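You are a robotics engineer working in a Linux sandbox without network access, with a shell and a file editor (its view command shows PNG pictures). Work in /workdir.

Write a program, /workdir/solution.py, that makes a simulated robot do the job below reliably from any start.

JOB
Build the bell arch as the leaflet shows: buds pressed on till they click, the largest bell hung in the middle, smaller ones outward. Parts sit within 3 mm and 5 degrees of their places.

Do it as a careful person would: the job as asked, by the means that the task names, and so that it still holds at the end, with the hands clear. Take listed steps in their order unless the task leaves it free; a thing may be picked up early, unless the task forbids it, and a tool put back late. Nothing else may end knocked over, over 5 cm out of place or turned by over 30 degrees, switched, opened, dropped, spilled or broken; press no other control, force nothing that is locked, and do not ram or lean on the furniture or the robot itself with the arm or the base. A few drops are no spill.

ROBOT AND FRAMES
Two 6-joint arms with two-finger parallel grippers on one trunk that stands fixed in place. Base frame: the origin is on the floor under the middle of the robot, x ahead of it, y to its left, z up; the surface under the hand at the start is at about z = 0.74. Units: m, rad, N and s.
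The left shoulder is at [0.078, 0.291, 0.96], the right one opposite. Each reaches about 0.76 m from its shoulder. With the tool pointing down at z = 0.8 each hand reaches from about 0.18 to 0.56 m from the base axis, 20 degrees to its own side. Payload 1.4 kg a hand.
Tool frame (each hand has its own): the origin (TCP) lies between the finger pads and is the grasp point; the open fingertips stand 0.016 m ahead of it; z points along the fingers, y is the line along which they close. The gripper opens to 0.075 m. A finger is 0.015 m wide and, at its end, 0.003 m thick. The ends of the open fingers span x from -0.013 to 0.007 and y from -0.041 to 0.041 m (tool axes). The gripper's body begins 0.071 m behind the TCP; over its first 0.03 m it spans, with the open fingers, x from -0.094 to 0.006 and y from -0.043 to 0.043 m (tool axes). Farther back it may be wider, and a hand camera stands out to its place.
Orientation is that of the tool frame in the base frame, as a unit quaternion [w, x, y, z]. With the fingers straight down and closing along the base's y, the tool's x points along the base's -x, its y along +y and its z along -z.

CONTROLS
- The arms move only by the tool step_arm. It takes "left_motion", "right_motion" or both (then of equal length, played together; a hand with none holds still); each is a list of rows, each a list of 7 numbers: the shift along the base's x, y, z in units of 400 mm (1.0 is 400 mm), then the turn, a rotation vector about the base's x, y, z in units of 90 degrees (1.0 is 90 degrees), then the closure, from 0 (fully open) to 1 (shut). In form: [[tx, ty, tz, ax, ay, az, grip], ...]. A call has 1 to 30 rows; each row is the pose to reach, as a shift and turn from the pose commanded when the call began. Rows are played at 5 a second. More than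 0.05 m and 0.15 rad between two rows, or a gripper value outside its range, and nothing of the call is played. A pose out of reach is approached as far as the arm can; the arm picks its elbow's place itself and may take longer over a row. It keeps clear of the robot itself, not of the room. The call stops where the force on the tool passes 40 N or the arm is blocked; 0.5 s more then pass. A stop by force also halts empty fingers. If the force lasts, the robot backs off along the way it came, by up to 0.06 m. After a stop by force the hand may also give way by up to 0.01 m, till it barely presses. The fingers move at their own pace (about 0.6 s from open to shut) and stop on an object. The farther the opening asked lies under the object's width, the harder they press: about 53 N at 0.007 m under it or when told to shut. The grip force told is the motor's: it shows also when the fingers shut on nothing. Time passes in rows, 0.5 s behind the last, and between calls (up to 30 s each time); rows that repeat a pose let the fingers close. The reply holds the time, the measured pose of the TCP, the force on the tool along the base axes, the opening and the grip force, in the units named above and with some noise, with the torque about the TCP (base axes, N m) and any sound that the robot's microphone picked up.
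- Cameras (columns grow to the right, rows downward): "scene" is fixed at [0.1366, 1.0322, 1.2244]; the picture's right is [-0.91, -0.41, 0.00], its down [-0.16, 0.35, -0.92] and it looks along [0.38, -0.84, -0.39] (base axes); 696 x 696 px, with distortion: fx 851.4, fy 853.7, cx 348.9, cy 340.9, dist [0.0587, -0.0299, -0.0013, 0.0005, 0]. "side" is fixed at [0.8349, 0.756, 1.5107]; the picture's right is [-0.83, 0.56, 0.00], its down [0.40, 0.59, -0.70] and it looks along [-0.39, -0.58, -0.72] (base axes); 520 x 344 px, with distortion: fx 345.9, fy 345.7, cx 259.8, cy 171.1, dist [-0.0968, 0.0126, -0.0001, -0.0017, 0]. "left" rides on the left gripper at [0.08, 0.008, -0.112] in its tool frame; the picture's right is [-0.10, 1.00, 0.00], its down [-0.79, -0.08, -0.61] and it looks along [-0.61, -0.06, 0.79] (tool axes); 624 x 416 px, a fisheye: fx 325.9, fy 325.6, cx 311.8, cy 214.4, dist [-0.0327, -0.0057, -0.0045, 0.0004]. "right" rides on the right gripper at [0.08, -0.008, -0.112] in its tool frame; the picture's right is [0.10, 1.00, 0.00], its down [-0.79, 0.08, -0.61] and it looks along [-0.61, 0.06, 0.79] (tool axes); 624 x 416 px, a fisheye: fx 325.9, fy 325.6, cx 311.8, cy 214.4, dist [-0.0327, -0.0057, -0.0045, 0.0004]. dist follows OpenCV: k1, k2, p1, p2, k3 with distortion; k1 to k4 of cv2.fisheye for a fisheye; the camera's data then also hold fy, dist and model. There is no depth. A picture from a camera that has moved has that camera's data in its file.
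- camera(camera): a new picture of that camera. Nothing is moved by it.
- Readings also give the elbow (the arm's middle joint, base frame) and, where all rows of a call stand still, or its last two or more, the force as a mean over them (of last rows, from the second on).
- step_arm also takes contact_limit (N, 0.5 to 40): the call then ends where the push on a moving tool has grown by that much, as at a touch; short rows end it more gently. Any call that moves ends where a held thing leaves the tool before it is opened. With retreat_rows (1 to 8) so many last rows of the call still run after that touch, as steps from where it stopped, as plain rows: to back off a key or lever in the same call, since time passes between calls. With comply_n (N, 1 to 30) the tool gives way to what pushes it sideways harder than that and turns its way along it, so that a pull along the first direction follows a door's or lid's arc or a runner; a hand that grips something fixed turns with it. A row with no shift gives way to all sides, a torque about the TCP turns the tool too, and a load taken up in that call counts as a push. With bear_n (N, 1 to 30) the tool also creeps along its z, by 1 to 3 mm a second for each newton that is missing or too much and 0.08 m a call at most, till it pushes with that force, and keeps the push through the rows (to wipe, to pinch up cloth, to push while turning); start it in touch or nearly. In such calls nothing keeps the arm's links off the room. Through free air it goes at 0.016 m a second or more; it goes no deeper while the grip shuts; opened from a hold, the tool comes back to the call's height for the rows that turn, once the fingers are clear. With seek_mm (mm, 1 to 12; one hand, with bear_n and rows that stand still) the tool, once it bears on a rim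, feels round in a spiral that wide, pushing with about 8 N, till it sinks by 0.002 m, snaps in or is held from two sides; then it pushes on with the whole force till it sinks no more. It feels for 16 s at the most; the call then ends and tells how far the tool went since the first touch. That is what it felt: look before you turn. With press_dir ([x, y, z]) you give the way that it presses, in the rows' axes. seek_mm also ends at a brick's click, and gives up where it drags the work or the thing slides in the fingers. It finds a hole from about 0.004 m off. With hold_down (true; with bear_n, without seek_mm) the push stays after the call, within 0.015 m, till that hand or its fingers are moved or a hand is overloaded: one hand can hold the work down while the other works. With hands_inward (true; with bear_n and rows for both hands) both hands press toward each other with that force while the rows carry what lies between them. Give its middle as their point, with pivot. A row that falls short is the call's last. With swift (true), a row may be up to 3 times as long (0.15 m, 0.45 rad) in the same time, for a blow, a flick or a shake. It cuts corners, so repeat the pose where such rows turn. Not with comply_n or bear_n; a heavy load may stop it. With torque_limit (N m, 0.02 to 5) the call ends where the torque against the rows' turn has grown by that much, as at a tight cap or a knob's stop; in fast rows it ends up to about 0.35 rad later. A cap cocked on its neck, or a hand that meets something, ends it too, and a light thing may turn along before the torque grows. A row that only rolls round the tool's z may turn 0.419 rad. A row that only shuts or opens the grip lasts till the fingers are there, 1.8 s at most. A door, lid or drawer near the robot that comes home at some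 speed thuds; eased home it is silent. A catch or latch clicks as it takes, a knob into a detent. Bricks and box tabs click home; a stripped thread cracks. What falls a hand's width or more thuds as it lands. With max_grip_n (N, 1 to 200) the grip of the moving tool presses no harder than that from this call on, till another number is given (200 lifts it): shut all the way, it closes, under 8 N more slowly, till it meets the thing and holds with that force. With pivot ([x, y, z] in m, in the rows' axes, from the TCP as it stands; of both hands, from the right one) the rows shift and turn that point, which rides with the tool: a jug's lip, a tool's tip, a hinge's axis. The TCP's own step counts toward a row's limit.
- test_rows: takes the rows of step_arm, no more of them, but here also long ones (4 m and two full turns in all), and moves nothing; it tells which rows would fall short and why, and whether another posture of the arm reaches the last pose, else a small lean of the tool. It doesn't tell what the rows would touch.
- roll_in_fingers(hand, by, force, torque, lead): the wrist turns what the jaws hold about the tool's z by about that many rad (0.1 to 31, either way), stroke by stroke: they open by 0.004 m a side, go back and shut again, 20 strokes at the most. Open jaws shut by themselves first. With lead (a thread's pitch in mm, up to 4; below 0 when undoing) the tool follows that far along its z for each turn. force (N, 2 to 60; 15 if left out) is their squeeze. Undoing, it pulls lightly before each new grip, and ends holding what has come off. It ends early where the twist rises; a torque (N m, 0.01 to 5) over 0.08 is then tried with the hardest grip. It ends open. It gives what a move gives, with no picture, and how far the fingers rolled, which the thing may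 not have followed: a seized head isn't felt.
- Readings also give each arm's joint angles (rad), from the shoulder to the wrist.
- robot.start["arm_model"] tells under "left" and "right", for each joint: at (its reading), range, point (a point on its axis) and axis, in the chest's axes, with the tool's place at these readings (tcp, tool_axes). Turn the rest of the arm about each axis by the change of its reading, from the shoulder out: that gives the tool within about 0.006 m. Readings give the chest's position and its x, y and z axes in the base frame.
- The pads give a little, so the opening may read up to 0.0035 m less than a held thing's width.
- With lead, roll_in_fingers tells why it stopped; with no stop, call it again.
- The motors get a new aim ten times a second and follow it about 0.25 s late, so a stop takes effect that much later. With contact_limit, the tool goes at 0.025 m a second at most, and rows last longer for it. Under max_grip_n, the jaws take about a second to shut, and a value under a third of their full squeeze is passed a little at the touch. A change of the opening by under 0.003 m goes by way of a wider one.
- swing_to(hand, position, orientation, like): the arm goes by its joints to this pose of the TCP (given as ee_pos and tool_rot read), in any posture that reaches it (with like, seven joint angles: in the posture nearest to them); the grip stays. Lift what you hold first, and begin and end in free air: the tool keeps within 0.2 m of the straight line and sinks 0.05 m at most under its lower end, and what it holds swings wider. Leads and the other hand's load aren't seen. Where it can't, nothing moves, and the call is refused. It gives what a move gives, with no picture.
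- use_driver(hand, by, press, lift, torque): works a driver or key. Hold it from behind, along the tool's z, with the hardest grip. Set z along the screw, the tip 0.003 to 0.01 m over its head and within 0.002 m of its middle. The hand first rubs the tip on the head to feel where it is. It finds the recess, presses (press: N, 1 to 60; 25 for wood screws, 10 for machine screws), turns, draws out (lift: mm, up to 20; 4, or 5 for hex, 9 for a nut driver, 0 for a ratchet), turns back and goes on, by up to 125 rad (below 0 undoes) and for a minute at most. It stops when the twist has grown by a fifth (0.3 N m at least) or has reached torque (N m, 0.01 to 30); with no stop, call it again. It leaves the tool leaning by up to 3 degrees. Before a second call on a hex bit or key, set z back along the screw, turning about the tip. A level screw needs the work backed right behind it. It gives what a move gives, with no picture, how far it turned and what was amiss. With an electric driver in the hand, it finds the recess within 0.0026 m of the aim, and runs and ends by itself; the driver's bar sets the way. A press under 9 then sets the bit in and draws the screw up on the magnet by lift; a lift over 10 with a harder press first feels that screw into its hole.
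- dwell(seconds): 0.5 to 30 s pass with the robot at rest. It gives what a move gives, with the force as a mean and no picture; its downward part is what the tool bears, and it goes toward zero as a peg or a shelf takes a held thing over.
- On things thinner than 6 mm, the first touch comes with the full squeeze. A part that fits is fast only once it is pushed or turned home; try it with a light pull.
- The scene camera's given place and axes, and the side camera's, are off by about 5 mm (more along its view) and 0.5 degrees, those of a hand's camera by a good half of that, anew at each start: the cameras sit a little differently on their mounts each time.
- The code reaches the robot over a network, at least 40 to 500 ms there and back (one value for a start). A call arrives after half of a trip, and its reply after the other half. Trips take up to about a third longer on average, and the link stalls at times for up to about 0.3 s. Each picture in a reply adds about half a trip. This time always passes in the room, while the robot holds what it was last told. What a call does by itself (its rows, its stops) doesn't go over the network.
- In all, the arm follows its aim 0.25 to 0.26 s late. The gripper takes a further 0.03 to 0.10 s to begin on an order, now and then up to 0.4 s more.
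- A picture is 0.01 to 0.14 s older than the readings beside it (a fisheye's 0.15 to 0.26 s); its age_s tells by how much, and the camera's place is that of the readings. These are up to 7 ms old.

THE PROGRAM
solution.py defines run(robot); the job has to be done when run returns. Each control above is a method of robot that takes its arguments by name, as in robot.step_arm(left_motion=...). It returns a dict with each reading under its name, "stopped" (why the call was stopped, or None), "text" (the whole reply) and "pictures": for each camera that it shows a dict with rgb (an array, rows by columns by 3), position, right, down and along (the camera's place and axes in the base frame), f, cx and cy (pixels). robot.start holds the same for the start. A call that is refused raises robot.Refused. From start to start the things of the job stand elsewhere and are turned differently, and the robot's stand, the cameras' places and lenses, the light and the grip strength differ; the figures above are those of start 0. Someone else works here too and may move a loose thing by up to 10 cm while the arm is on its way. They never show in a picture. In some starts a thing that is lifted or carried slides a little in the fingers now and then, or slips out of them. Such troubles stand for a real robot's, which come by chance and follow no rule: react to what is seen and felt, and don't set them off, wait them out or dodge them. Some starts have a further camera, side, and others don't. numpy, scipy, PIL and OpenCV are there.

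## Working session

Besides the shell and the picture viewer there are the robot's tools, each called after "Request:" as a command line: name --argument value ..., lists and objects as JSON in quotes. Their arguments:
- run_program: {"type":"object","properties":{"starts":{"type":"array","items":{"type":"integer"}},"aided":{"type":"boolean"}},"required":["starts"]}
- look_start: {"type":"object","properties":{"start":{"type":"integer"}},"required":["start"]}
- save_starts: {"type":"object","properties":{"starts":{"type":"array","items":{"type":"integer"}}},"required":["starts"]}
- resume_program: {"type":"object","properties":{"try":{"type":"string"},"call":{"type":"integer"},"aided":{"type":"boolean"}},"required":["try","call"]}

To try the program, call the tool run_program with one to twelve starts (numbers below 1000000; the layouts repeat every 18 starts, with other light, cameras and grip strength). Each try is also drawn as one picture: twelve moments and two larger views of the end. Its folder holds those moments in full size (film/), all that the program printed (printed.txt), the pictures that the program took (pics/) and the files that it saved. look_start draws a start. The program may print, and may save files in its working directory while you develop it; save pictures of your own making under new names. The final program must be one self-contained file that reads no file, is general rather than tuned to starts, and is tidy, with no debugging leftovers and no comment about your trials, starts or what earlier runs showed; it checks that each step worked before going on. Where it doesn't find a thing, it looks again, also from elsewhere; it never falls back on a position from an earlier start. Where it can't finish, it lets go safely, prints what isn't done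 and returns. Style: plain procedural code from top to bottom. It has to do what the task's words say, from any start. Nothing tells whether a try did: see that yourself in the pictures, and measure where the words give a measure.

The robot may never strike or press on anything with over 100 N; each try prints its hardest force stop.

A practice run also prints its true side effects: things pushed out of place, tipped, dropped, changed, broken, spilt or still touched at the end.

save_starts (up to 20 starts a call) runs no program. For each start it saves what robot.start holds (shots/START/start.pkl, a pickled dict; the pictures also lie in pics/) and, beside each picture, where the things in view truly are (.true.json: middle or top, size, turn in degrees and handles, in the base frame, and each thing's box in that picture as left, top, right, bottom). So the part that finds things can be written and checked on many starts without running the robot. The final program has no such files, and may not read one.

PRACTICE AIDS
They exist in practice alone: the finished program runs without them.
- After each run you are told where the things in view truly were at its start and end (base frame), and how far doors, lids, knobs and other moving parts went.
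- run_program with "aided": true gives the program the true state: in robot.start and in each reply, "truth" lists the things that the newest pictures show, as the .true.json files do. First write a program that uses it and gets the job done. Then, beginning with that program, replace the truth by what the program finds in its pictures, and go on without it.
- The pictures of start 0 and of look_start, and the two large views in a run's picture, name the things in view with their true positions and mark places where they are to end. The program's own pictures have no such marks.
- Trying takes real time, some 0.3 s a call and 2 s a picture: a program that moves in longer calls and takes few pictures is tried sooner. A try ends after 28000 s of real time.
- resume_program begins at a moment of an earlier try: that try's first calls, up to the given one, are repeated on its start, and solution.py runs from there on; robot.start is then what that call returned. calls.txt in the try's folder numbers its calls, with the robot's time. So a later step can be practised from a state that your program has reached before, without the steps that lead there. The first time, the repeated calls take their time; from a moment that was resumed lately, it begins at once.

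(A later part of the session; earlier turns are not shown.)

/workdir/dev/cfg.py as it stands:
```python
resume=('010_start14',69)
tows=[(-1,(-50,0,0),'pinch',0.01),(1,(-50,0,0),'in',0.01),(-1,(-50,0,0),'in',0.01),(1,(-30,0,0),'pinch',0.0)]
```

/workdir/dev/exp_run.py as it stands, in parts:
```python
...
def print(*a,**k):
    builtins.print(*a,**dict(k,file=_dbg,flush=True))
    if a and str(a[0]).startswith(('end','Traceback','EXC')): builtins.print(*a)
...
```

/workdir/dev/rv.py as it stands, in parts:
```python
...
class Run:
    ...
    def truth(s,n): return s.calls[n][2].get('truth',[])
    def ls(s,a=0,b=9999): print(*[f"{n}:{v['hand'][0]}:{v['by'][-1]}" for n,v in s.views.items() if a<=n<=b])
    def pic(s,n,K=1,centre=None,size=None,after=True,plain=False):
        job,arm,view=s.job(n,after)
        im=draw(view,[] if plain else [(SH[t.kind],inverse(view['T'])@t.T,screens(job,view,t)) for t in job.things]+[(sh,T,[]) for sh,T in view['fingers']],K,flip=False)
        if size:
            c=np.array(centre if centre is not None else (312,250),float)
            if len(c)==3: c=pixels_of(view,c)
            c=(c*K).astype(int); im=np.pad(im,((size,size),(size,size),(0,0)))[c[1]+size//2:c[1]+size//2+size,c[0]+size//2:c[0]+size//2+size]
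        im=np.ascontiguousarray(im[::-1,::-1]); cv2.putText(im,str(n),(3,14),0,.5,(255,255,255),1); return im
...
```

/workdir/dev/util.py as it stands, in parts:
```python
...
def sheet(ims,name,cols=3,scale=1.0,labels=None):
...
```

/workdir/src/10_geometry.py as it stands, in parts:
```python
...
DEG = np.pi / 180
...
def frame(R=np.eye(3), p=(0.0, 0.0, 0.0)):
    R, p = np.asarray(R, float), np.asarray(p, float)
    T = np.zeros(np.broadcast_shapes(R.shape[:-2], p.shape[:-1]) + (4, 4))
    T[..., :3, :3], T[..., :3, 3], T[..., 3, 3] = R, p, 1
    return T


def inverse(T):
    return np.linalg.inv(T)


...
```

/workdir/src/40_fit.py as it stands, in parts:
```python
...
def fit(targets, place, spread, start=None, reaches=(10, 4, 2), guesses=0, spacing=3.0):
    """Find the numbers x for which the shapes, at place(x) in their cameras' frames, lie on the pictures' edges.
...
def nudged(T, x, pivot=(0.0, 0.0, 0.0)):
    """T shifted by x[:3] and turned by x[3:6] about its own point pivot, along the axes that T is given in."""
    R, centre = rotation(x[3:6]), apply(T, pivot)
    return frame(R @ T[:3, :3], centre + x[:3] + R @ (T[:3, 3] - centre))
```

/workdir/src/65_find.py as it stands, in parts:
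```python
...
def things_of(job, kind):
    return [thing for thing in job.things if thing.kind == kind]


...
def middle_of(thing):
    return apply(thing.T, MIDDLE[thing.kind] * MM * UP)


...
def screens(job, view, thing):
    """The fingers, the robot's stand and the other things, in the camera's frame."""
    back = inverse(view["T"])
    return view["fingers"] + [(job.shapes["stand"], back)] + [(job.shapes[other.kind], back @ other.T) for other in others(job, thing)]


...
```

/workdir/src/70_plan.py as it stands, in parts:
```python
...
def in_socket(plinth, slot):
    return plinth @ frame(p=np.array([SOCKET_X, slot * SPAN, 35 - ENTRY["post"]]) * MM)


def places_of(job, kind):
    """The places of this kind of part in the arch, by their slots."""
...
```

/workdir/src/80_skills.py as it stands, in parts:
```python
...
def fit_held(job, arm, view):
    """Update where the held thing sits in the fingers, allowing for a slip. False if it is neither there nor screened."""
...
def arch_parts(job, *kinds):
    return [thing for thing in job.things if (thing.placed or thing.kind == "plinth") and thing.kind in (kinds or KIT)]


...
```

```bash
cd /workdir && cat src/80_skills.py
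```

```text
# ---------------------------------------------------------------- keeping things in sight

def refit(job, thing, views, shift=0.004):
    """Fit a loose thing anew where it is believed to lie. False if it is not there."""
    if thing.kind in ("plinth", "lintel"):
        found = match_shape(job, thing, thing.T, views, [shift, shift, 0.0015, 0.01, 0.02, 0.02], (14, 7, 4, 2), 150, 4.0)
    else:
        found = settled_match(job, thing, thing.T, views, shift, (14, 7, 4, 2), 150)
        found = turn_ring(job, thing, found, views) if thing.kind in BELLS and found["match"] > 0.25 and len(views) == 1 else found
        unturned = match_shape(job, thing, thing.T, views, np.minimum(resting_spread(thing.T, shift), 0.02), (14, 7, 4, 2), 150)
        found = unturned if thing.T[2, 2] < 0.9 and unturned["match"] > found["match"] - 0.08 else found
    if found["match"] < 0.3 or found["count"] < 25:
        return False
    flipped = thing.kind in BELLS and thing.T[:3, 1] @ found["T"][:3, 1] < 0
    thing.T, thing.match = found["T"] @ frame(turn(2, np.pi * flipped)), found["match"]
    return True


def holds(arm):
    return arm.opening > arm.least_opening


def fit_held(job, arm, view):
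    """Update where the held thing sits in the fingers, allowing for a slip. False if it is neither there nor screened."""
    thing, back, first = arm.held, inverse(arm.mount), arm.first_grasp
    pivot = inverse(first)[:3, 3]
    targets = [(view, job.shapes[thing.kind], screens(job, view, thing))]
    spin = 0.15 * np.abs(first[:3, 2]) * (thing.kind in BELLS)
    tries = []
    for slack, reaches in ((1, (6, 4, 2, 2)), (3, (14, 7, 3, 2)), (8, (36, 16, 8, 4, 2))):
        spread = np.r_[0.0006 * slack, 0.0005, 0.0006 * slack, np.array([0.02, 0.03 * slack, 0.02]) + spin]
        found = fit(targets, lambda x: [back @ nudged(first, x, pivot)], spread, reaches=reaches, guesses=100 * slack)
        tries.append(dict(found, match=found["match"] - 0.04 * (slack > 1), slipped=slack > 1))
    found = best_match(tries)
    if not holds(arm) or found["match"] < 0.27 or tries[0]["count"] < 30:
        return holds(arm) and tries[0]["count"] < 30
    arm.grasp = nudged(first, found["x"], pivot)
    arm.first_grasp = arm.grasp if found["slipped"] else first
    thing.T, thing.match = pose(arm) @ arm.grasp, found["match"]
    return True


def arch_parts(job, *kinds):
    return [thing for thing in job.things if (thing.placed or thing.kind == "plinth") and thing.kind in (kinds or KIT)]


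def fit_body(job, view, body, riders, point, spread, reaches):
    """Fit some things as one body that turns about this point, and move its riders along. False if it is not seen there."""
    centre, back = frame(p=point), inverse(view["T"])
    targets = [(view, job.shapes[thing.kind], screens(job, view, thing)) for thing in body]

    def change(x):
        return nudged(centre, x) @ inverse(centre)

    found = fit(targets, lambda x: back @ change(x) @ np.array([thing.T for thing in body]), spread, reaches=reaches, guesses=150)
    if found["match"] < 0.33 or found["count"] < 40:
        return False
    for thing in riders:
        thing.T, thing.match = change(found["x"]) @ thing.T, found["match"]
    return True


def fit_support(job, view, kind, point):
    """Update the pose of what a part of this kind is to sit on. The posts have some play, and the lintel may lean."""
    if kind in BELLS:
        top = arch_parts(job, "lintel", "bud", *BELLS)
        return any(fit_body(job, view, arch_parts(job, "lintel"), top, point, np.array([0.002, 0.002, 0.0015, 0.006, 0.02, 0.008]) * slack,
                            (8 * slack, 6, 3, 2)) for slack in (1, 4))
    plinth, posts = things_of(job, "plinth")[0], arch_parts(job, "post")
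    for post in posts:
        post.T = in_socket(plinth.T, post.slot)
    if not fit_body(job, view, arch_parts(job, "plinth", "post", "lintel"), arch_parts(job), point,
                    [0.002, 0.002, 0.001, 0.004, 0.004, 0.008], (12, 6, 3, 2)):
        return False
    for post in posts * (kind != "post"):
        fit_body(job, view, [post], [post], post.T[:3, 3], [0.0003, 0.0003, 1e-5, 1e-4, 1e-4, 1e-4], (3, 2))
    return True


def seated(job, thing, view):
    """Whether the picture shows a part at its place in the arch."""
    if not fit_support(job, view, thing.kind, middle_of(thing)):
        return False
    spot = places_of(job, thing.kind)[thing.slot]
    thing.T = spot.T
    spread = [0.003, 0.003, 0.002, 0.2, 0.2, 0.2] if thing.kind in BELLS else [0.0015] * 3 + [0.01] * 3
    found = match_shape(job, thing, spot.T, [view], spread, (12, 6, 3, 2), 200)
    miss = misfit(spot.T, found["T"], spot.pivot)
    print("  check", thing.kind, round(found["match"], 2), found["count"], miss[:3] * 1000, miss[3:] / DEG)
    return found["match"] > 0.33 and found["count"] > 30 and np.linalg.norm(miss[:2]) < 0.009 and abs(miss[2]) < 0.005


def confirm(job, thing, views):
    """Whether one of the last views, or else of three new ones, shows a part at its place."""
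    if any(seated(job, thing, view) for view in views[:-3:-1] if in_picture(view, pixels_of(view, middle_of(thing)))):
        return True
    for _ in range(3):
        views += filter(None, [look_at(job, middle_of(thing), views[-3:], 0.22)])
        if views and seated(job, thing, views[-1]):
            return True
    return False


# ---------------------------------------------------------------- taking and leaving

def let_go(job, arm, wider=0.014):
    """Open the fingers and draw them back."""
    if arm.held is not None:
        arm.held.T = pose(arm) @ arm.grasp
    arm.held = None
    set_fingers(job, arm, min(arm.opening + wider, FULL_OPENING), max_grip_n=200)
    glide(job, arm, backed(pose(arm)), 0.012)


def lookout(job, arm, thing, tool):
    """A pose above the grip from which the thing can be seen with the fingers well clear of it."""
    tools = np.array([shifted(backed(tool, back), rise * UP) for back, rise in ((0.07, 0.01), (0.06, 0.0), (0.045, 0.0))])
    marks = rate(job, arm, tools[:, None], np.full(len(tools), arm.asked), obstacles(job, arm, thing))
    return tools[np.argmax(np.minimum(marks, 0.8))]


def take(job, move):
    """Close the fingers on a thing. False if that has to be planned anew."""
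    arm, thing, grip = job.arms[move.hand], move.thing, move.grip
    planned, arm.asked = thing.T, grip.gap
    if not (park(job, other_arm(job, arm)) and travel(job, arm, lookout(job, arm, thing, move.take))):
        job.refused.append((move.hand, move.take))
        return False
    views, local = [], inverse(planned) @ move.take
    for shift, back in ((0.004, 0.03), (0.002, 0.012)):
        views.append(take_view(job, arm))
        if not refit(job, thing, views, shift):
            glide(job, arm, backed(pose(arm), 0.03), 0.012)
            job.refused.append((move.hand, move.take))
            lose(job, thing)
            return False
        change = misfit(planned, thing.T, grip.point)
        if len(views) == 1 and (np.linalg.norm(change[:3]) > 0.008 or np.linalg.norm(change[3:]) > 0.25):
            return False
        glide(job, arm, backed(thing.T @ local, back), 0.01)
        settle(job, arm, backed(thing.T @ local, back), 0.003)
    if glide(job, arm, thing.T @ local):
        settle(job, arm, thing.T @ local, 0.0012)
        set_fingers(job, arm, 0.0, max_grip_n=grip.force)
    print("  take", misfit(pose(arm), thing.T @ local)[:3] * 1000, round(arm.opening * 1000, 1), round(thing.match, 2))
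    move.origin, move.take = thing.T, pose(arm)
    if not grip.widths[0] < arm.opening + 0.001 < grip.widths[1]:
        let_go(job, arm, grip.gap - arm.opening)
        job.refused.append((move.hand, move.take))
        return False
    grasp = inverse(pose(arm)) @ thing.T
    arm.held, arm.grasp, arm.least_opening = thing, shifted(grasp, (0, -apply(grasp, grip.point)[1], 0)), 0.5 * grip.widths[0] - 0.001
    arm.first_grasp, thing.moves = arm.grasp, thing.moves + 1
    return True


def spot_now(job, move):
    return places_of(job, move.thing.kind)[move.spot.slot] if move.spot.goal else move.spot


def key_points(arm, spot):
    """The points of the held thing that have to be exact, in the tool's frame."""
    return apply(arm.grasp, [SPAN * MM * Y_AXIS, -SPAN * MM * Y_AXIS] if arm.held.kind == "lintel" else [spot.pivot])


def aim_for(job, arm, move):
    """The tool's pose in which the held thing is at its spot."""
    kind, spot = move.thing.kind, spot_now(job, move)
    tool = spot.T @ inverse(move.spot.T) @ move.leave
    held = tool @ arm.grasp
    if kind == "lintel":
        tool = spot.T @ inverse(arm.grasp)
    elif kind in BELLS and spot.goal:
        tool = frame(turn(2, 0.6 * wrap(np.arctan2(*(spot.T[:3, :2].T @ held[:3, 1])), np.pi))) @ tool
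    elif not move.pitch:
        tool = frame(rotation(np.cross(held[:3, 2], spot.T[:3, 2]))) @ tool
    tool = shifted(tool, apply(spot.T, spot.pivot) - apply(tool @ arm.grasp, spot.pivot))
    skin = job.shapes[kind]["spots"]
    return shifted(tool, (not spot.goal) * (apply(spot.T, skin)[:, 2].min() - apply(tool @ arm.grasp, skin)[:, 2].min()) * UP)


def line_up(job, arm, move, by, tolerance, hover=None):
    """Bring the held thing to its goal shifted by so much, going by pictures of both. Returns the tool's aim, or None."""
    tool = shifted(aim_for(job, arm, move), by)
    for _ in range(3):
        settle(job, arm, tool, max(tolerance, 0.001), key_points(arm, move.spot), hover)
        view, spot = take_view(job, arm), spot_now(job, move)
        if not (fit_held(job, arm, view) and fit_support(job, view, arm.held.kind, apply(spot.T, spot.pivot))):
            return None
        before, tool = tool, shifted(aim_for(job, arm, move), by)
        if joint_room(arm, solve_joints(arm.base, tool)) < 0:
            return None
        if max(np.linalg.norm(misfit(before, tool, point)[:3]) for point in key_points(arm, move.spot)) < max(0.003, 2 * tolerance):
            break
    settle(job, arm, tool, tolerance, key_points(arm, move.spot), hover)
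    return tool if holds(arm) else None


def enter(job, arm, tool, points):
    """Lower the held part from over the pose where it begins to enter till it is well in. False if it catches."""
    depth, slack = (0.012, 0.005) if arm.held.kind == "lintel" else (0.007, 0.003)
    for _ in range(3):
        sink(job, arm, points.mean(0), max(height_over(arm, tool, points.mean(0)[None]) + depth, 0.002))
        if height_over(arm, tool, points) < slack - depth:
            return True
    return False


def clicked(arm):
    """Whether a click was heard, and no pop after it."""
    return max(arm.heard.rfind("snap"), arm.heard.rfind("click")) > arm.heard.rfind("pop")


def push_home(job, arm, tool, points):
    """Push a part that has entered down to its seat; a bud has to click. False if it sticks on the way."""
    height = height_over(arm, tool, points)
    if arm.held.kind == "bud":
        for _ in range(6):
            if not clicked(arm):
                sink(job, arm, points[0], max(height_over(arm, tool, points), 0) + 0.004)
        return clicked(arm)
    for _ in range(5):
        glide(job, arm, shifted(tool, max(height - 0.014, -0.004) * UP), 0.004, touching=True)
        before, height = height, height_over(arm, tool, points)
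        print("  home", round(height * 1000, 1), misfit(pose(arm), tool, points.mean(0))[:3] * 1000, arm.force)
        if before < 0.01 and height < 0.002 or height > before - 0.002:
            break
    return height < 0.008


def lower_onto(job, arm, move):
    """Lower the held part into its hole or onto its pins. Where it catches, lift it and try beside."""
    entry = ENTRY[arm.held.kind] * MM
    if line_up(job, arm, move, move.spot.approach[-1], 0.003) is None:
        return False
    for ahead, aside in ((0, 0), (-1, 0), (1, 0), (0, 0), (0, 1), (0, -1), (-2, 0), (2, 0), (1, 1), (-1, -1), (1, -1), (-1, 1)):
        across = unit(pose(arm)[:3, 1] * [1, 1, 0])
        beside = 0.001 * aside * across + 0.0012 * ahead * np.cross(across, UP)
        tool = line_up(job, arm, move, entry * UP + beside, 0.0003, 0.006)
        if tool is None:
            return False
        points, arm.heard = key_points(arm, move.spot), ""
        entered = enter(job, arm, tool, points)
        print("  lower", ahead, aside, entered, misfit(pose(arm), tool, points.mean(0))[:3] * 1000, arm.force, arm.heard.split())
        if entered and push_home(job, arm, shifted(tool, -entry * UP), points) and (clicked(arm) or is_down(job, arm, move)):
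            return True
        glide(job, arm, shifted(tool, 0.007 * UP), 0.005)
    return False


def is_down(job, arm, move):
    """Whether a picture agrees that the held part has gone down, rather than having slid up in the fingers."""
    view, spot = take_view(job, arm), spot_now(job, move)
    if holds(arm) and fit_held(job, arm, view):
        fit_support(job, view, arm.held.kind, spot.T[:3, 3])
    height = height_over(arm, spot_now(job, move).T @ inverse(arm.grasp), key_points(arm, spot))
    print("  down", round(height * 1000, 1))
    return height < 0.007


def hang(job, arm, move):
    """Pass the held bell's ring over the hook's tip and down into its dip. Where a picture does not show it there, go back and try anew."""
    for _ in range(3):
        low, high, start = spot_now(job, move).approach
        tool = line_up(job, arm, move, start, 0.0015)
        if tool is None:
            return False
        for by in (start + high) / 2 - start, high - start, low - start:
            glide(job, arm, shifted(tool, by), 0.005)
            settle(job, arm, shifted(tool, by), 0.002, key_points(arm, move.spot))
        view = take_view(job, arm)
        fit_held(job, arm, view)
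        fit_support(job, view, arm.held.kind, middle_of(arm.held))
        ahead, aside, above = apply(inverse(spot_now(job, move).T) @ pose(arm) @ arm.grasp, move.spot.pivot) - move.spot.pivot
        print("  hang", np.array([ahead, aside, above]) * 1000)
        if holds(arm) and ahead > -0.005 and abs(aside) < 0.006 and -0.004 < above < 0.012:
            return True
        for by in high - start, 0 * start:
            glide(job, arm, shifted(tool, by), 0.005)
    return False


def set_down(job, arm, move):
    """Put the held thing at a resting place and see how it has settled. False if it did not get there."""
    if not travel(job, arm, shifted(aim_for(job, arm, move), 0.025 * UP)):
        return False
    fit_held(job, arm, take_view(job, arm))
    tool = aim_for(job, arm, move)
    glide(job, arm, shifted(tool, 0.008 * UP))
    settle(job, arm, shifted(tool, 0.008 * UP), 0.003, [TCP, arm.grasp[:3, 3]])
    if not holds(arm):
        return False
    glide(job, arm, shifted(tool, -0.003 * UP), 0.004)
    let_go(job, arm, move.grip.gap - arm.opening)
    move.thing.T = shifted(move.spot.T, (middle_of(move.thing) - apply(move.spot.T, MIDDLE[move.thing.kind] * MM * UP)) * [1, 1, 0] * (not move.pitch))
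    if not refit(job, move.thing, [take_view(job, arm)], 0.006):
        lose(job, move.thing)
    return True


def put_in(job, arm, move):
    """Bring the held part into the arch and let it go there. False if it is still in the hand or was lost on the way."""
    thing, start = move.thing, move.spot.approach[-1]
    if not (travel(job, arm, shifted(aim_for(job, arm, move), start)) and (hang if thing.kind in BELLS else lower_onto)(job, arm, move)):
        return False
    let_go(job, arm, 0.012)
    thing.T, thing.slot = spot_now(job, move).T, move.spot.slot
    if confirm(job, thing, [take_view(job, arm)]):
        thing.placed = thing.kind != "bud" or clicked(arm)
    else:
        lose(job, thing)
    return True


def find_arch(job):
    """Look at the plinth anew. If it has been moved, search for it and take the parts on it along."""
    plinth = things_of(job, "plinth")[0]
    view = look_at(job, middle_of(plinth), [])
    if view is None or fit_support(job, view, "post", middle_of(plinth)):
        return
    if not lose(job, plinth):
        job.things.append(plinth)
    for thing in arch_parts(job, *STEPS):
        thing.T = things_of(job, "plinth")[0].T @ inverse(plinth.T) @ thing.T


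def do_move(job, move):
    """One pick and place. A thing that cannot be left as planned goes back to where it lay."""
    arm, thing = job.arms[move.hand], move.thing
    if not take(job, move):
        return
    glide(job, arm, shifted(pose(arm), lying_at(thing.T).approach[0]))
    if fit_held(job, arm, take_view(job, arm)) and (put_in if move.spot.goal else set_down)(job, arm, move):
        return
    set_fingers(job, arm, 0.0)
    print("  failed", arm.opening, arm.heard.split())
    back = SimpleNamespace(**dict(vars(move), spot=new_spot(move.origin, []), leave=move.take, pitch=0))
    if holds(arm):
        job.refused.append((move.hand, move.leave))
    if not any(holds(arm) and set_down(job, arm, back) for _ in range(2)):
        let_go(job, arm, 0.03)
        lose(job, thing)
    if move.spot.goal:
        find_arch(job)


# ---------------------------------------------------------------- setting the arch upright

CREST_GAP = 0.042


def upright_lintel(plinth, x=(0.0, 0.0, 0.0)):
    """The lintel's pose over the plinth when the arch leans, twists and sways by so much."""
    return (plinth @ frame(turn(1, x[0]) @ turn(2, x[1]), np.array([SOCKET_X, 0, 35]) * MM)
            @ frame(p=(0, x[2], (SHOULDER - ENTRY["post"]) * MM)))


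def fit_lean(job, view):
    """Update the plinth and what stands on it. Returns how far the lintel lies off its place."""
    plinth, lintel, back = things_of(job, "plinth")[0], things_of(job, "lintel")[0], inverse(view["T"])

    def place(x):
        return np.array([nudged(plinth.T, x), upright_lintel(nudged(plinth.T, x), x[6:])])

    found = fit([(view, job.shapes[thing.kind], screens(job, view, thing)) for thing in (plinth, lintel)], lambda x: back @ place(x),
                [0.003, 0.003, 0.002, 0.005, 0.005, 0.008, 0.03, 0.01, 0.001], reaches=(20, 10, 5, 3, 2), guesses=400)
    if found["match"] > 0.33:
        change = place(found["x"])[1] @ inverse(lintel.T)
        for thing in arch_parts(job, "lintel", "bud", *BELLS):
            thing.T = change @ thing.T
        plinth.T = place(found["x"])[0]
    print("  lean", round(found["match"], 2), found["x"][6:] * [1 / DEG, 1 / DEG, 1000], found["doubt"][6] / DEG)
    return (lintel.T - upright_lintel(plinth.T))[:3, 3]


def crest_hold(job):
    """The mark, arm and tool pose (in the plinth's frame) that are best for pinching the crest of the upright arch."""
    plinth = things_of(job, "plinth")[0]
    R = np.array([turn(1, lean * DEG) @ tool_axes(heading * DEG, tilt * DEG)
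                  for lean in range(-36, 37, 6) for heading in (90, -90) for tilt in (-15, 0, 15, 30)])
    local = upright_lintel(frame()) @ frame(R, (np.array([np.mean(CREST_X), 0, 53]) - R @ (-1, 0, 9)) * MM)
    ways = np.stack([plinth.T @ local, backed(plinth.T @ local)], 1)
    solids = obstacles(job, job.arms["left"], *things_of(job, "lintel"))
    return best_of(job, lambda arm: rate(job, arm, ways, np.full(len(R), CREST_GAP), solids) - 1.5 * np.abs(R[:, 2, 1]), local)


def straighten(job, beyond):
    """Shut the fingers gently on the crest at a place so far beyond upright, let the bells calm down and let go."""
    plinth, (mark, arm, local) = things_of(job, "plinth")[0], crest_hold(job)
    arm.asked, local = CREST_GAP, shifted(local, beyond * X_AXIS)
    print("  crest", mark, arm.hand, local[:3, 2], beyond)
    if np.isinf(mark) or not (park(job, other_arm(job, arm)) and travel(job, arm, backed(plinth.T @ local))):
        return
    fit_lean(job, take_view(job, arm))
    if glide(job, arm, plinth.T @ local, 0.006):
        settle(job, arm, plinth.T @ local, 0.0008)
        set_fingers(job, arm, 0.0, max_grip_n=4)
        play(job, arm, [posture(arm)] * 10)
        print("  pinched", arm.opening, misfit(pose(arm), plinth.T @ local)[:3] * 1000)
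        fit_lean(job, take_view(job, arm))
        set_fingers(job, arm, arm.opening + 0.004)
    let_go(job, arm, 0.02)


def set_upright(job):
    """The posts have play in their sockets, so the bells' weight can leave the arch leaning. True once it stands straight."""
    plinth, beyond = things_of(job, "plinth")[0], 0.0015
    for _ in range(3):
        straighten(job, beyond)
        view = look_at(job, apply(plinth.T, 0.11 * UP), [], 0.3)
        lean = fit_lean(job, view) @ plinth.T[:3, 0] if view else 0.0
        if abs(lean) < 0.002:
            break
        beyond -= np.clip(lean, -0.002, 0.002)
    return abs(lean) < 0.003
```

```bash
cd /workdir && cat src/85_plinth.py src/90_main.py; cat dev/rv.py; cat dev/top.py; cat dev/proxy.py
```

```text
# ---------------------------------------------------------------- bringing the plinth within reach
# The plinth is too wide for the fingers. It is pinched by the wall of a socket, and that end is lifted a little and drawn along.

WALL_GAP, TOW_LIFT, TOW_STROKE = 0.031, 0.01, 0.07


def socket_mouth(slot):
    return np.array([SOCKET_X, slot * SPAN, 35]) * MM


def lies_flat(job, T):
    return T[2, 2] > np.cos(3 * DEG) and all(on_board(job, apply(T, socket_mouth(slot)), -0.015) for slot in (-1, 1))


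def laid_flat(T):
    return flat_frame(*T[:2, 3], FELT_TOP, yaw_of(T))


def can_build(job):
    """Whether the plinth lies flat on the board and the hands can reach all places of the arch."""
    plinth = things_of(job, "plinth")[0]
    bare = SimpleNamespace(**dict(vars(job), things=[plinth] + things_of(job, "leaflet")))
    return lies_flat(job, plinth.T) and all(choices(future, new_thing(kind, None), spot).risks.min() < 0.8
                                            for kind in STEPS for future in [when_due(bare, kind)] for spot in goals_of(future, kind))


def towed(job, T, slot, by):
    """The plinth's pose when a socket is drawn by so much. It trails like a cart, more sharply while it overhangs the board."""
    axle = 0.34 if on_board(job, apply(T, socket_mouth(-slot)), 0.03) else 0.22
    for _ in range(10):
        T = nudged(T, np.r_[by, 0, 0, -slot * (by @ T[:3, 0]) / axle] / 10, socket_mouth(slot))
    return T


def wall_pinches(slot):
    """Tool poses, in the plinth's frame, with the corner of one fingertip deep in a socket and the other finger outside."""
    poses = []
    for outward, headings in ((slot * Y_AXIS, (0, np.pi)), (X_AXIS, (np.pi / 2, -np.pi / 2))):
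        for heading, tilt in ((heading, tilt * DEG) for heading in headings for tilt in range(16, 53, 6)):
            R, sunk = tool_axes(heading, tilt), 0.007 * turn(2, heading) @ (np.cos(2 * tilt), 0, np.sin(2 * tilt))
            poses.append(frame(R, socket_mouth(slot) + (WALL_GAP / 2 - 0.001) * outward - sunk - R @ (0.0065, 0, 0.016)))
    return np.array(poses)


def best_hitch(job, T, slot, by, solids):
    """The mark, arm and tool pose that are best for drawing a socket by so much."""
    local = wall_pinches(slot)
    tools, ends = T @ local, towed(job, T, slot, by) @ local
    ways = np.stack([tools, backed(tools), ends, backed(ends)], 1)
    return best_of(job, lambda arm: rate(job, arm, ways, np.full(len(local), WALL_GAP), solids) - 1.5 * np.abs(local[:, 2, 2] + 0.83), tools)


def plan_tow(job):
    """Short strokes (socket, shift, plinth's pose after) that bring the plinth behind the board's ribs.

    While one end is too far out to be reached, the other is drawn past its goal.
    """
    T, strokes = laid_flat(things_of(job, "plinth")[0].T), []
    goal = job.board @ (flat_frame(0.008, 0, 0, np.pi) if T[:3, 0] @ job.board[:3, 0] < -0.5 else flat_frame(0.035, 0, 0, 0))
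    solids = fixed_solids("left") + solids_of(things_of(job, "leaflet")[0])
    for _ in range(15):
        misses = [(slot, (apply(goal, socket_mouth(slot) + past * slot * Y_AXIS) - apply(T, socket_mouth(slot))))
                  for past in (0.0, 0.035) for slot in (-1, 1)]
        misses = sorted(misses[:2], key=lambda miss: -np.linalg.norm(miss[1])) + misses[2:] * (not lies_flat(job, T))
        options = ((slot, unit(miss) * min(np.linalg.norm(miss), TOW_STROKE)) for slot, miss in misses
                   if np.linalg.norm(miss) > 0.012 and (lies_flat(job, T) or miss @ T[:3, 1] * slot > -0.3 * np.linalg.norm(miss)))
        slot, by = next((option for option in options if best_hitch(job, T, *option, solids)[0] > 0.2), (0, None))
        if not slot:
            break
        T = towed(job, T, slot, by)
        strokes.append((slot, by, T))
    return strokes


def plan_clearing(job, strokes):
    """A move that takes a part out of the way of the plinth or of the hand that draws it, or None."""
    swept = [solid(T, (0, 0, 0.03), (0.05, 0.195, 0.05), 0.012) for _, _, T in strokes]
    swept += [solid(frame(), apply(T, socket_mouth(slot)) - back * by + (-0.06, 0, 0.17), (0.1, 0.06, 0.1), 0.012)
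              for slot, by, T in strokes for back in (0, 1)]
    done = SimpleNamespace(**dict(vars(job), things=[new_thing("plinth", strokes[-1][2])] + job.things))
    for thing in (thing for thing in job.things if thing.kind in STEPS and thing.moves < 3):
        if gaps(apply(thing.T, job.shapes[thing.kind]["skin"])[None], 0.0, swept)[0] < 0:
            future = when_due(done, thing.kind)
            future.reserved = [(R, centre, half, 0.025) for R, centre, half, _ in swept]
            move = plan_route(future, thing, choices(job, thing, lying_at(thing.T)), [choices(future, thing, spot) for spot in goals_of(future, thing.kind)])
            if move:
                return move
    return None


def refit_plinth(job, views, guesses, slot):
    """Fit the plinth from each of some poses, turning about a socket, and keep the best. False if the pictures show it at none."""
    plinth, tries = things_of(job, "plinth")[0], []
    for T in guesses:
        tilt = 0.008 if lies_flat(job, T) else 0.06
        tries.append(match_shape(job, plinth, T, views, [0.004, 0.004, 0.002 + tilt / 15, tilt, tilt, 0.04], (24, 12, 6, 3, 2), 300, 4.0, socket_mouth(slot)))
    found = best_match(tries)
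    print("  plinth", [round(t["match"], 2) for t in tries])
    if found["match"] > 0.42:
        plinth.T = laid_flat(found["T"]) if lies_flat(job, found["T"]) else found["T"]
    return found["match"] > 0.42


def tow(job, slot, by):
    """One stroke, pulling till the soft arm has got there. The plinth is then looked at anew."""
    plinth = things_of(job, "plinth")[0]
    mark, arm, tool = best_hitch(job, plinth.T, slot, by, obstacles(job, job.arms["left"], plinth))
    grip = SimpleNamespace(gap=WALL_GAP, point=(inverse(plinth.T) @ tool)[:3, 3], widths=(0.011, 0.024), force=200)
    print("  hitch", round(mark, 2), arm.hand, np.arccos(-tool[2, 2]) / DEG)
    if np.isinf(mark) or not take(job, SimpleNamespace(thing=plinth, hand=arm.hand, grip=grip, take=tool)):
        return
    start, local = plinth.T, inverse(plinth.T) @ pose(arm)
    for share in (0, 0, 0, 0.35, 0.7, 1, 1, 1):
        aim = shifted(towed(job, start, slot, share * by) @ local, TOW_LIFT * UP)
        if not (holds(arm) and glide(job, arm, aim, 0.006, touching=True)):
            break
    print("  drawn", misfit(pose(arm), aim) * np.repeat([1000, 1 / DEG], 3), arm.force, arm.opening)
    glide(job, arm, shifted(pose(arm), -1.2 * TOW_LIFT * UP), 0.004)
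    let_go(job, arm, 0.006)
    views = [take_view(job, arm)]
    views += filter(None, [look_at(job, middle_of(plinth), views, 0.3)])
    guesses = [nudged(plinth.T, np.r_[0, 0, 0, 0, 0, yaw * DEG], socket_mouth(slot)) for yaw in (0, -5, 5)]
    if not refit_plinth(job, views, guesses + [laid_flat(T) for T in guesses] + [start], slot):
        lose(job, plinth)


def bring_plinth(job):
    """The first step of the leaflet. A plinth that lies too far out or askew is drawn in, as far as that succeeds."""
    for _ in range(25):
        if "plinth" in missing(job) and not search(job, "plinth"):
            return False
        strokes = [] if can_build(job) else plan_tow(job)
        if not strokes:
            break
        move = plan_clearing(job, strokes)
        if move:
            do_move(job, move)
        else:
            tow(job, *strokes[0][:2])
    return "plinth" not in missing(job)


# ---------------------------------------------------------------- the job

STEPS = ("post", "lintel", "bud", "large", "medium", "small", "tiny")


def prepare(robot):
    """Look the table over, find the arms' errors and find the things."""
    shapes = make_shapes()
    job = SimpleNamespace(robot=robot, shapes=shapes, grips=usable_grips(shapes), things=[], refused=[], reserved=[],
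                          early=False, arms={hand: new_arm(robot.start, hand) for hand in HANDS}, safe_height=0.86)
    views = survey(job)
    for hand in HANDS:
        calibrate_mount(job, job.arms[hand], [view for view in views if view["hand"] == hand])
    calibrate_arms(job, views)
    find_leaflet(job, views)
    find_things(job, views)
    return job


def left_to_do(job):
    return [kind for kind in STEPS if len(arch_parts(job, kind)) < KIT[kind]]


def next_move(job, kind):
    for thing in job.things:
        if thing.kind in BELLS and not thing.placed and thing.T[2, 2] < 0.9:
            add_rim_grips(job, thing)
    return (kind in STEPS[:2] and plan_fetch(job)) or plan_move(job, kind)


def put_all_in(job, kind):
    """One step of the leaflet. False if it cannot be finished."""
    doubts = 0
    for _ in range(30):
        loose = [thing for thing in things_of(job, kind) if not thing.placed]
        if kind not in left_to_do(job) or doubts > 1 or not (loose or search(job, kind)):
            break
        move = next_move(job, kind)
        if move:
            do_move(job, move)
        elif loose:
            print("no move", kind)
            doubts += 1
            lose(job, loose[0])
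    return kind not in left_to_do(job)


def build_arch(job):
    """Take the steps in their order, and hang anew any bell that the last look does not find at its place."""
    if not all(search(job, kind) for kind in ("plinth", "post") if kind in missing(job)) or not bring_plinth(job):
        return
    for _ in range(3):
        if not all(put_all_in(job, kind) for kind in STEPS):
            return
        job.upright, views = set_upright(job), []
        for thing in arch_parts(job, *BELLS):
            if not confirm(job, thing, views):
                lose(job, thing)
        if not left_to_do(job):
            return


def run(robot):
    job = prepare(robot)
    build_arch(job)
    for arm in job.arms.values():
        park(job, arm)
    for kind in left_to_do(job):
        print("Not done:", KIT[kind] - len(arch_parts(job, kind)), "of", KIT[kind], kind)
from lib import *
import copy
_f='/workdir/tmp/shapes.pkl'
if not os.path.exists(_f) or os.path.getmtime(_f)<max(os.path.getmtime(f'/workdir/src/{k}.py') for k in('15_sizes','20_shapes')): pickle.dump(make_shapes(),open(_f,'wb'))
SH=pickle.load(open(_f,'rb'))
class Run:
    def __init__(s,name):
        s.L=read(name); s.calls={}; s.views={}; n=0; last=None
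        for e in s.L[1:]:
            if e[0]=='view':
                n=e[1]['n']-1; s.views[n+1]=dict(e[1],state=e[2])
                if last: s.views[last]['after']=e[2]
                last=n+1
            else: n+=1; s.calls[n]=e
    def job(s,n,after=False):
        v=s.views[n]; job=SimpleNamespace(shapes=SH,**copy.deepcopy(v['state'])); arm=job.arms[v['hand']]
        view=hand_view(job,arm,s.calls[n][2]['pictures'][v['hand']])
        if after and 'after' in v:
            job=SimpleNamespace(shapes=SH,**copy.deepcopy(v['after'])); a=job.arms[v['hand']]; a.read,a.side=arm.read,arm.side; arm=a
        if arm.held is not None: arm.held.T=pose(arm)@arm.grasp
        return job,arm,view
    def truth(s,n): return s.calls[n][2].get('truth',[])
    def ls(s,a=0,b=9999): print(*[f"{n}:{v['hand'][0]}:{v['by'][-1]}" for n,v in s.views.items() if a<=n<=b])
    def pic(s,n,K=1,centre=None,size=None,after=True,plain=False):
        job,arm,view=s.job(n,after)
        im=draw(view,[] if plain else [(SH[t.kind],inverse(view['T'])@t.T,screens(job,view,t)) for t in job.things]+[(sh,T,[]) for sh,T in view['fingers']],K,flip=False)
        if size:
            c=np.array(centre if centre is not None else (312,250),float)
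            if len(c)==3: c=pixels_of(view,c)
            c=(c*K).astype(int); im=np.pad(im,((size,size),(size,size),(0,0)))[c[1]+size//2:c[1]+size//2+size,c[0]+size//2:c[0]+size//2+size]
        im=np.ascontiguousarray(im[::-1,::-1]); cv2.putText(im,str(n),(3,14),0,.5,(255,255,255),1); return im
    def moves(s,a,b):
        for n in range(a,b+1):
            name,kw,r=s.calls[n]
            if name!='step_arm': print(n,name); continue
            h='left' if 'left_motion' in kw else 'right'; m=np.array(kw[h+'_motion'])
            print(n,h[0],len(m),(m[-1,:3]*400).round(1),(m[-1,3:6]*90).round(1),'->',(np.array(r[h+'_ee_pos'])*1000).round(1),'F',r[h+'_ft_force'],'w',round(r[h+'_gripper_width']*1000,1),r['stopped'] or '',{k:v for k,v in r.items() if not k.startswith(('left','right','chest')) and k not in('stopped','clock','truth','pictures','taken') or ' hand ' in k} or '',{k:v for k,v in kw.items() if 'motion' not in k} or '')
def history(R,names,a=0,b=9999):
    seen={}
    for n in sorted(R.views):
        for t in R.truth(n):
            if any(k in t['name'] for k in names) and a<=n<=b:
                key=(t['name'],tuple(t['centre']),t.get('tilt'))
                if key not in seen: seen[key]=n; print(n,t['name'][-8:],[round(v*1000) for v in t['centre']],t['yaw'],t.get('tilt'),end=' | ')
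    print()
from rv import *
GR=usable_grips(SH)
def load_world(n):
    job=SimpleNamespace(shapes=SH,grips={k:list(v) for k,v in GR.items()},refused=[],reserved=[],early=False); job.arms,job.board,job.things=pickle.load(open(f'../tmp/world{n}.pkl','rb'))
    for t in job.things: vars(t).update({k:v for k,v in vars(new_thing(t.kind,t.T)).items() if k not in vars(t)})
    return job
def load_state(run,n):
    return SimpleNamespace(shapes=SH,grips={k:list(v) for k,v in GR.items()},**pickle.load(open(f'../runs/{run}/state{n}.pkl','rb')))
def top(job,label='',extra=(),K=520):
    im=np.full((int(.75*K),int(1.35*K),3),(190,150,110),np.uint8)
    def px(p): p=np.atleast_2d(p); return np.c_[(.85-p[:,1])*K,(.87-p[:,0])*K].astype(np.int32)
    def poly(T,x,y,c,fill=True):
        P=px(apply(T,[(a*x,b*y,0) for a,b in((1,1),(1,-1),(-1,-1),(-1,1))])); cv2.fillPoly(im,[P],c) if fill else cv2.polylines(im,[P],True,c)
    poly(job.board,.16,.43,(90,110,170)); poly(frame(),.162,.48,(60,60,60))
    for s in(1,-1):
        poly(job.board@frame(p=(.1,s*.26,0)),.02,.02,(160,110,60)); poly(job.board@frame(p=(-.0655,s*.1,0)),.015,.005,(160,110,60))
        for r in(.535,.655): cv2.circle(im,tuple(px(np.array([.06,s*.3,0]))[0].tolist()),int(r*K),(220,220,220))
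    for t in job.things:
        c={'plinth':(90,30,20),'lintel':(130,40,30),'post':(20,20,20),'leaflet':(255,255,255),'bud':(255,120,0)}.get(t.kind,(255,230,0))
        if t.kind=='plinth':
            poly(t.T,.05,.195,c); [cv2.circle(im,tuple(px(apply(t.T,(.018,s*.165,0)))[0].tolist()),4,(0,0,0),-1) for s in(1,-1)]; continue
        for p in px(apply(t.T,SH[t.kind]['spots'][::2])): cv2.circle(im,tuple(p.tolist()),0,c)
    for T,x,y in extra: poly(T,x,y,(0,255,0),False)
    cv2.putText(im,str(label),(4,16),0,.6,(0,0,0),2); return im
if __name__=='__main__': sheet([top(load_world(int(a)),a) for a in sys.argv[1:]],'a',2,1)
import pickle,time,traceback
class Proxy:
    def __init__(s,robot):
        s._r=robot; s.start=robot.start; s.Refused=robot.Refused; s.n=0; s.f=open('log.pk','wb'); s.note('start',{},robot.start); s.t0=time.time(); s.clock=0; s.npic=0
    def note(s,name,kw,r): pickle.dump((name,kw,r),s.f); s.f.flush()
    def __getattr__(s,name):
        def call(**kw):
            s.n+=1
            try: r=getattr(s._r,name)(**kw)
            except s.Refused as e: s.n-=1; print('REFUSED',s.n,str(e)[:200]); raise
            s.note(name,kw,{k:v for k,v in r.items() if k!='text'}); s.clock=r.get('clock',s.clock); s.npic+=name=='camera'
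            return r
        return call
def read(run):
    out=[]
    with open(f'/workdir/runs/{run}/log.pk','rb') as f:
        while True:
            try: out.append(pickle.load(f))
            except EOFError: return out
```

```bash
cd /workdir && echo "resume=None" > dev/cfg.py && cd dev && cat > t70.py <<'E'
from rv import *
R=Run('010_start13')
R.ls(110,160)
job,arm,view=R.job(131)
import builtins
print(fit_held(job,arm,view))
plinth, posts = things_of(job, "plinth")[0], arch_parts(job, "post")
for post in posts: post.T = in_socket(plinth.T, post.slot)
back=inverse(view['T'])
for body in (arch_parts(job,'plinth','post'),posts,[plinth]):
  for sp,re in (([0.002, 0.002, 0.001, 0.004, 0.004, 0.008],(12,6,3,2)),([0.006, 0.006, 0.003, 0.008, 0.008, 0.016],(30,12,6,3,2))):
    centre=frame(p=places_of(job,'lintel')[0].T[:3,3])
    targets = [(view, job.shapes[thing.kind], screens(job, view, thing)) for thing in body]
    f=fit(targets, lambda x: back @ nudged(centre, x) @ inverse(centre) @ np.array([thing.T for thing in body]), sp, reaches=re, guesses=150)
    print(len(body),re[0],round(f['match'],2),f['count'],f['x']*np.repeat([1000,1/DEG],3))
for t in R.truth(131): print(t['name'],t['centre'],t['yaw'],t.get('tilt'))
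print([ (t.kind,(middle_of(t)*1000).round()) for t in job.things if t.kind in('plinth','post','lintel')])
sheet([R.pic(131,2,after=False)],'a',1,1)
E
python t70.py
```

```text
114:l:set_down 116:l:take 119:l:take 127:l:do_move 131:l:line_up 134:l:set_down 140:l:set_down 142:l:look_at 145:r:take 147:r:take 157:r:do_move
True
3 12 0.32 536 [ 1.59  1.27  3.1   0.09 -0.25  0.27]
3 30 0.69 483 [ 1.7   1.3  -8.91  0.02  0.76  0.25]
2 12 0.39 384 [ 1.51  1.67 -0.36 -0.09  0.35  0.1 ]
2 30 0.64 330 [ 1.68  1.45 -8.91  0.01  0.58  0.19]
1 12 0.77 154 [-5.59  4.84 -1.5   0.25  0.17  0.41]
1 30 0.86 144 [-0.64  0.96 -8.12  0.06  0.12  0.26]
rosewood plinth [0.494, 0.048, 0.775] -90.0 0
turned post [0.513, 0.213, 0.862] -67.0 0
turned post [0.512, -0.117, 0.862] -73.0 0
lintel [0.491, 0.047, 1.008] -90.0 3
tiny brass bell [0.34, -0.283, 0.78] 165.0 0
small brass bell [0.574, 0.463, 0.783] 51.0 0
medium brass bell [0.474, -0.322, 0.786] 178.0 0
large brass bell [0.636, 0.315, 0.759] 78.0 94
medium brass bell [0.327, 0.428, 0.786] -128.0 0
small brass bell [0.293, -0.344, 0.783] 2.0 0
tiny brass bell [0.4, -0.326, 0.78] 64.0 0
brass bud [0.438, 0.268, 0.778] -98.0 0
brass bud [0.57, -0.372, 0.778] 2.0 0
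blue felt board [0.424, 0.048, 0.755] -90.0 0
bell arch leaflet [0.757, 0.24, 0.873] -89.0 0
[('plinth', array([495.,  46., 788.])), ('lintel', array([509.,  46., 993.])), ('post', array([ 511., -119.,  864.])), ('post', array([513., 211., 865.]))]
```

View /workdir/tmp/a.png

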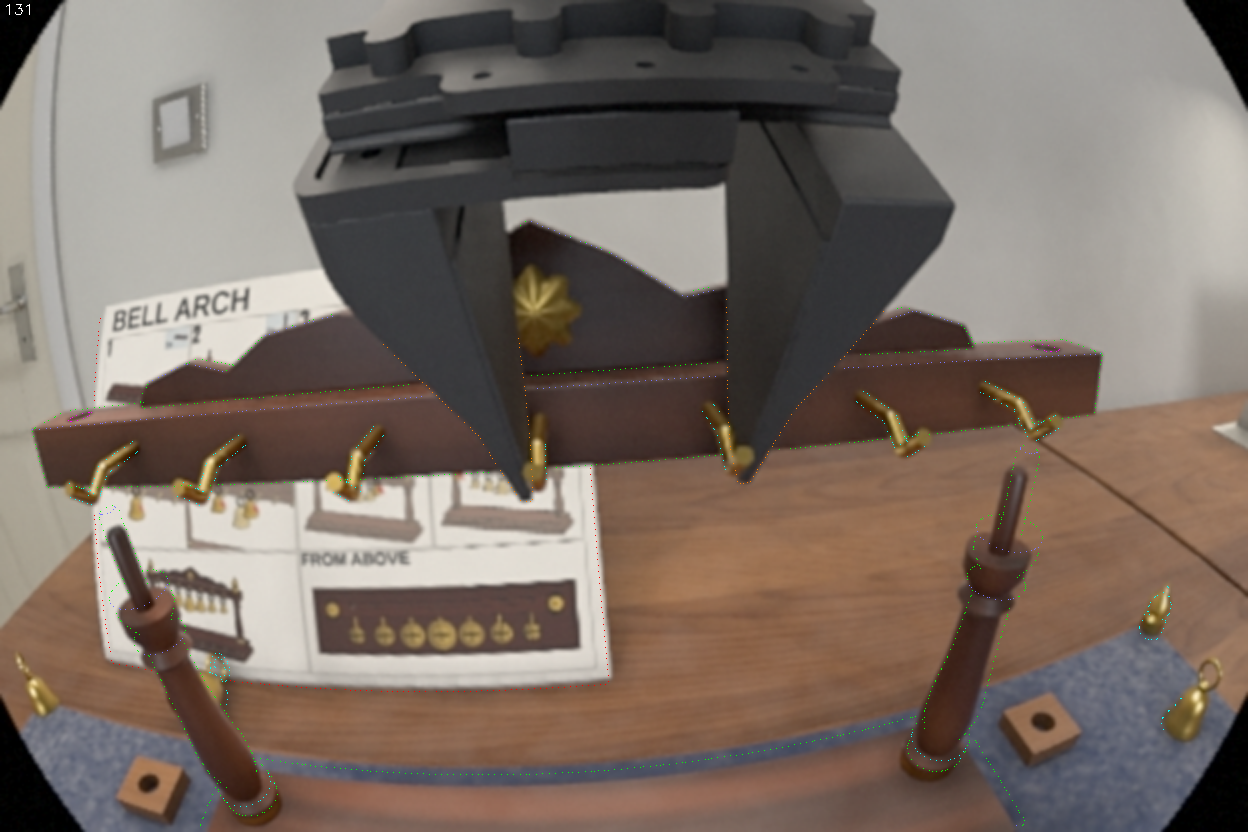

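```bash
cd /workdir/dev && cat > t71.py <<'E'
from rv import *
for name in sys.argv[1:]:
  R=Run(name); last=None; print(name)
  for n,v in R.views.items():
    st=v.get('after')
    if not st: continue
    p=[t for t in st['things'] if t.kind=='plinth']
    if not p: continue
    P=p[0].T
    if last is None or np.abs(P-last).max()>1e-6:
        if n<330: print(f"{n}{v['hand'][0]}:{v['by'][-1][:4]}",(P[:3,3]*1000).round().astype(int),(np.array([P[0,2],P[1,2]])/DEG).round(1),round(p[0].match,2),end=' | ')
    last=P
  print()
E
python t71.py 010_start13 010_start3
```

```text
010_start13
28r:surv [495  48 758] [-0.3 -0.2] 0.65 | 46r:line [493  49 763] [-0.2 -0.3] 0.45 | 50r:line [493  49 764] [-0.1 -0.4] 0.43 | 57r:is_d [495  49 763] [-0.4 -0.6] 0.41 | 60r:put_ [495  50 764] [-0.5 -0.6] 0.46 | 77l:line [495  47 766] [-1.2  0.1] 0.53 | 82l:line [493  47 767] [-1. -0.] 0.44 | 84l:line [493  47 768] [-1.  0.] 0.43 | 91l:is_d [494  45 767] [-1.1 -0.1] 0.62 | 94l:put_ [496  46 768] [-1.2 -0.2] 0.57 | 142l:look [494  50 765] [-0.9 -1.1] 0.49 | 161r:line [499  48 761] [-0.1 -0.6] 0.7 | 164r:line [498  49 761] [-0.1 -0.5] 0.69 | 166r:line [497  49 761] [ 0.  -0.5] 0.69 | 175r:is_d [495  48 762] [ 0.5 -0.5] 0.65 | 178r:put_ [494  50 760] [ 0.  -0.4] 0.71 | 194r:line [495  49 757] [-0.   0.1] 0.56 | 198r:line [495  50 758] [-0.2  0. ] 0.58 | 212r:put_ [496  50 758] [-0.2 -0.1] 0.55 | 228l:line [496  48 758] [-0.6 -0.1] 0.56 | 231l:line [495  46 760] [-0.8 -0.2] 0.56 | 245l:put_ [497  48 759] [-0.8 -0.1] 0.54 | 
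010_start3
28r:surv [382  59 759] [-0.1 -0.2] 0.69 | 41r:line [383  58 759] [-0.4 -0.1] 0.68 | 44r:line [383  58 760] [-0.8 -0.1] 0.68 | 50r:line [384  58 760] [-1.2  0.1] 0.67 | 58r:line [383  59 760] [-1.3  0.2] 0.7 | 68r:line [384  59 760] [-1.6  0. ] 0.63 | 77r:line [384  59 761] [-1.8 -0.1] 0.66 | 83r:line [384  59 760] [-1.8  0. ] 0.68 | 90r:is_d [384  59 759] [-1.1 -0.2] 0.72 | 93r:put_ [384  58 760] [-1.6 -0. ] 0.61 | 111l:line [382  58 763] [-0.7  0.1] 0.62 | 115l:line [382  57 763] [-0.6 -0.1] 0.6 | 128l:line [382  58 763] [-0.5 -0.1] 0.61 | 137l:is_d [383  57 763] [-0.6 -0.2] 0.65 | 140l:put_ [383  57 762] [-0.5 -0.1] 0.6 | 174l:line [384  58 761] [-0.4  0.2] 0.7 | 178l:line [384  59 761] [-0.4  0.2] 0.7 | 188l:is_d [379  59 760] [1.6 0. ] 0.61 | 191l:put_ [381  60 760] [0.  0.2] 0.7 | 206r:line [382  59 757] [0.3 0.1] 0.61 | 208r:line [380  59 756] [0.3 0.2] 0.6 | 215r:line [382  58 756] [0.2 0.3] 0.6 | 224r:put_ [383  59 758] [0.1 0.1] 0.57 | 244l:line [381  57 758] [-0.4  0. ] 0.59 | 249l:line [382  57 758] [-0.5  0. ] 0.59 | 257l:put_ [383  58 759] [-0.5  0.1] 0.58 | 
```

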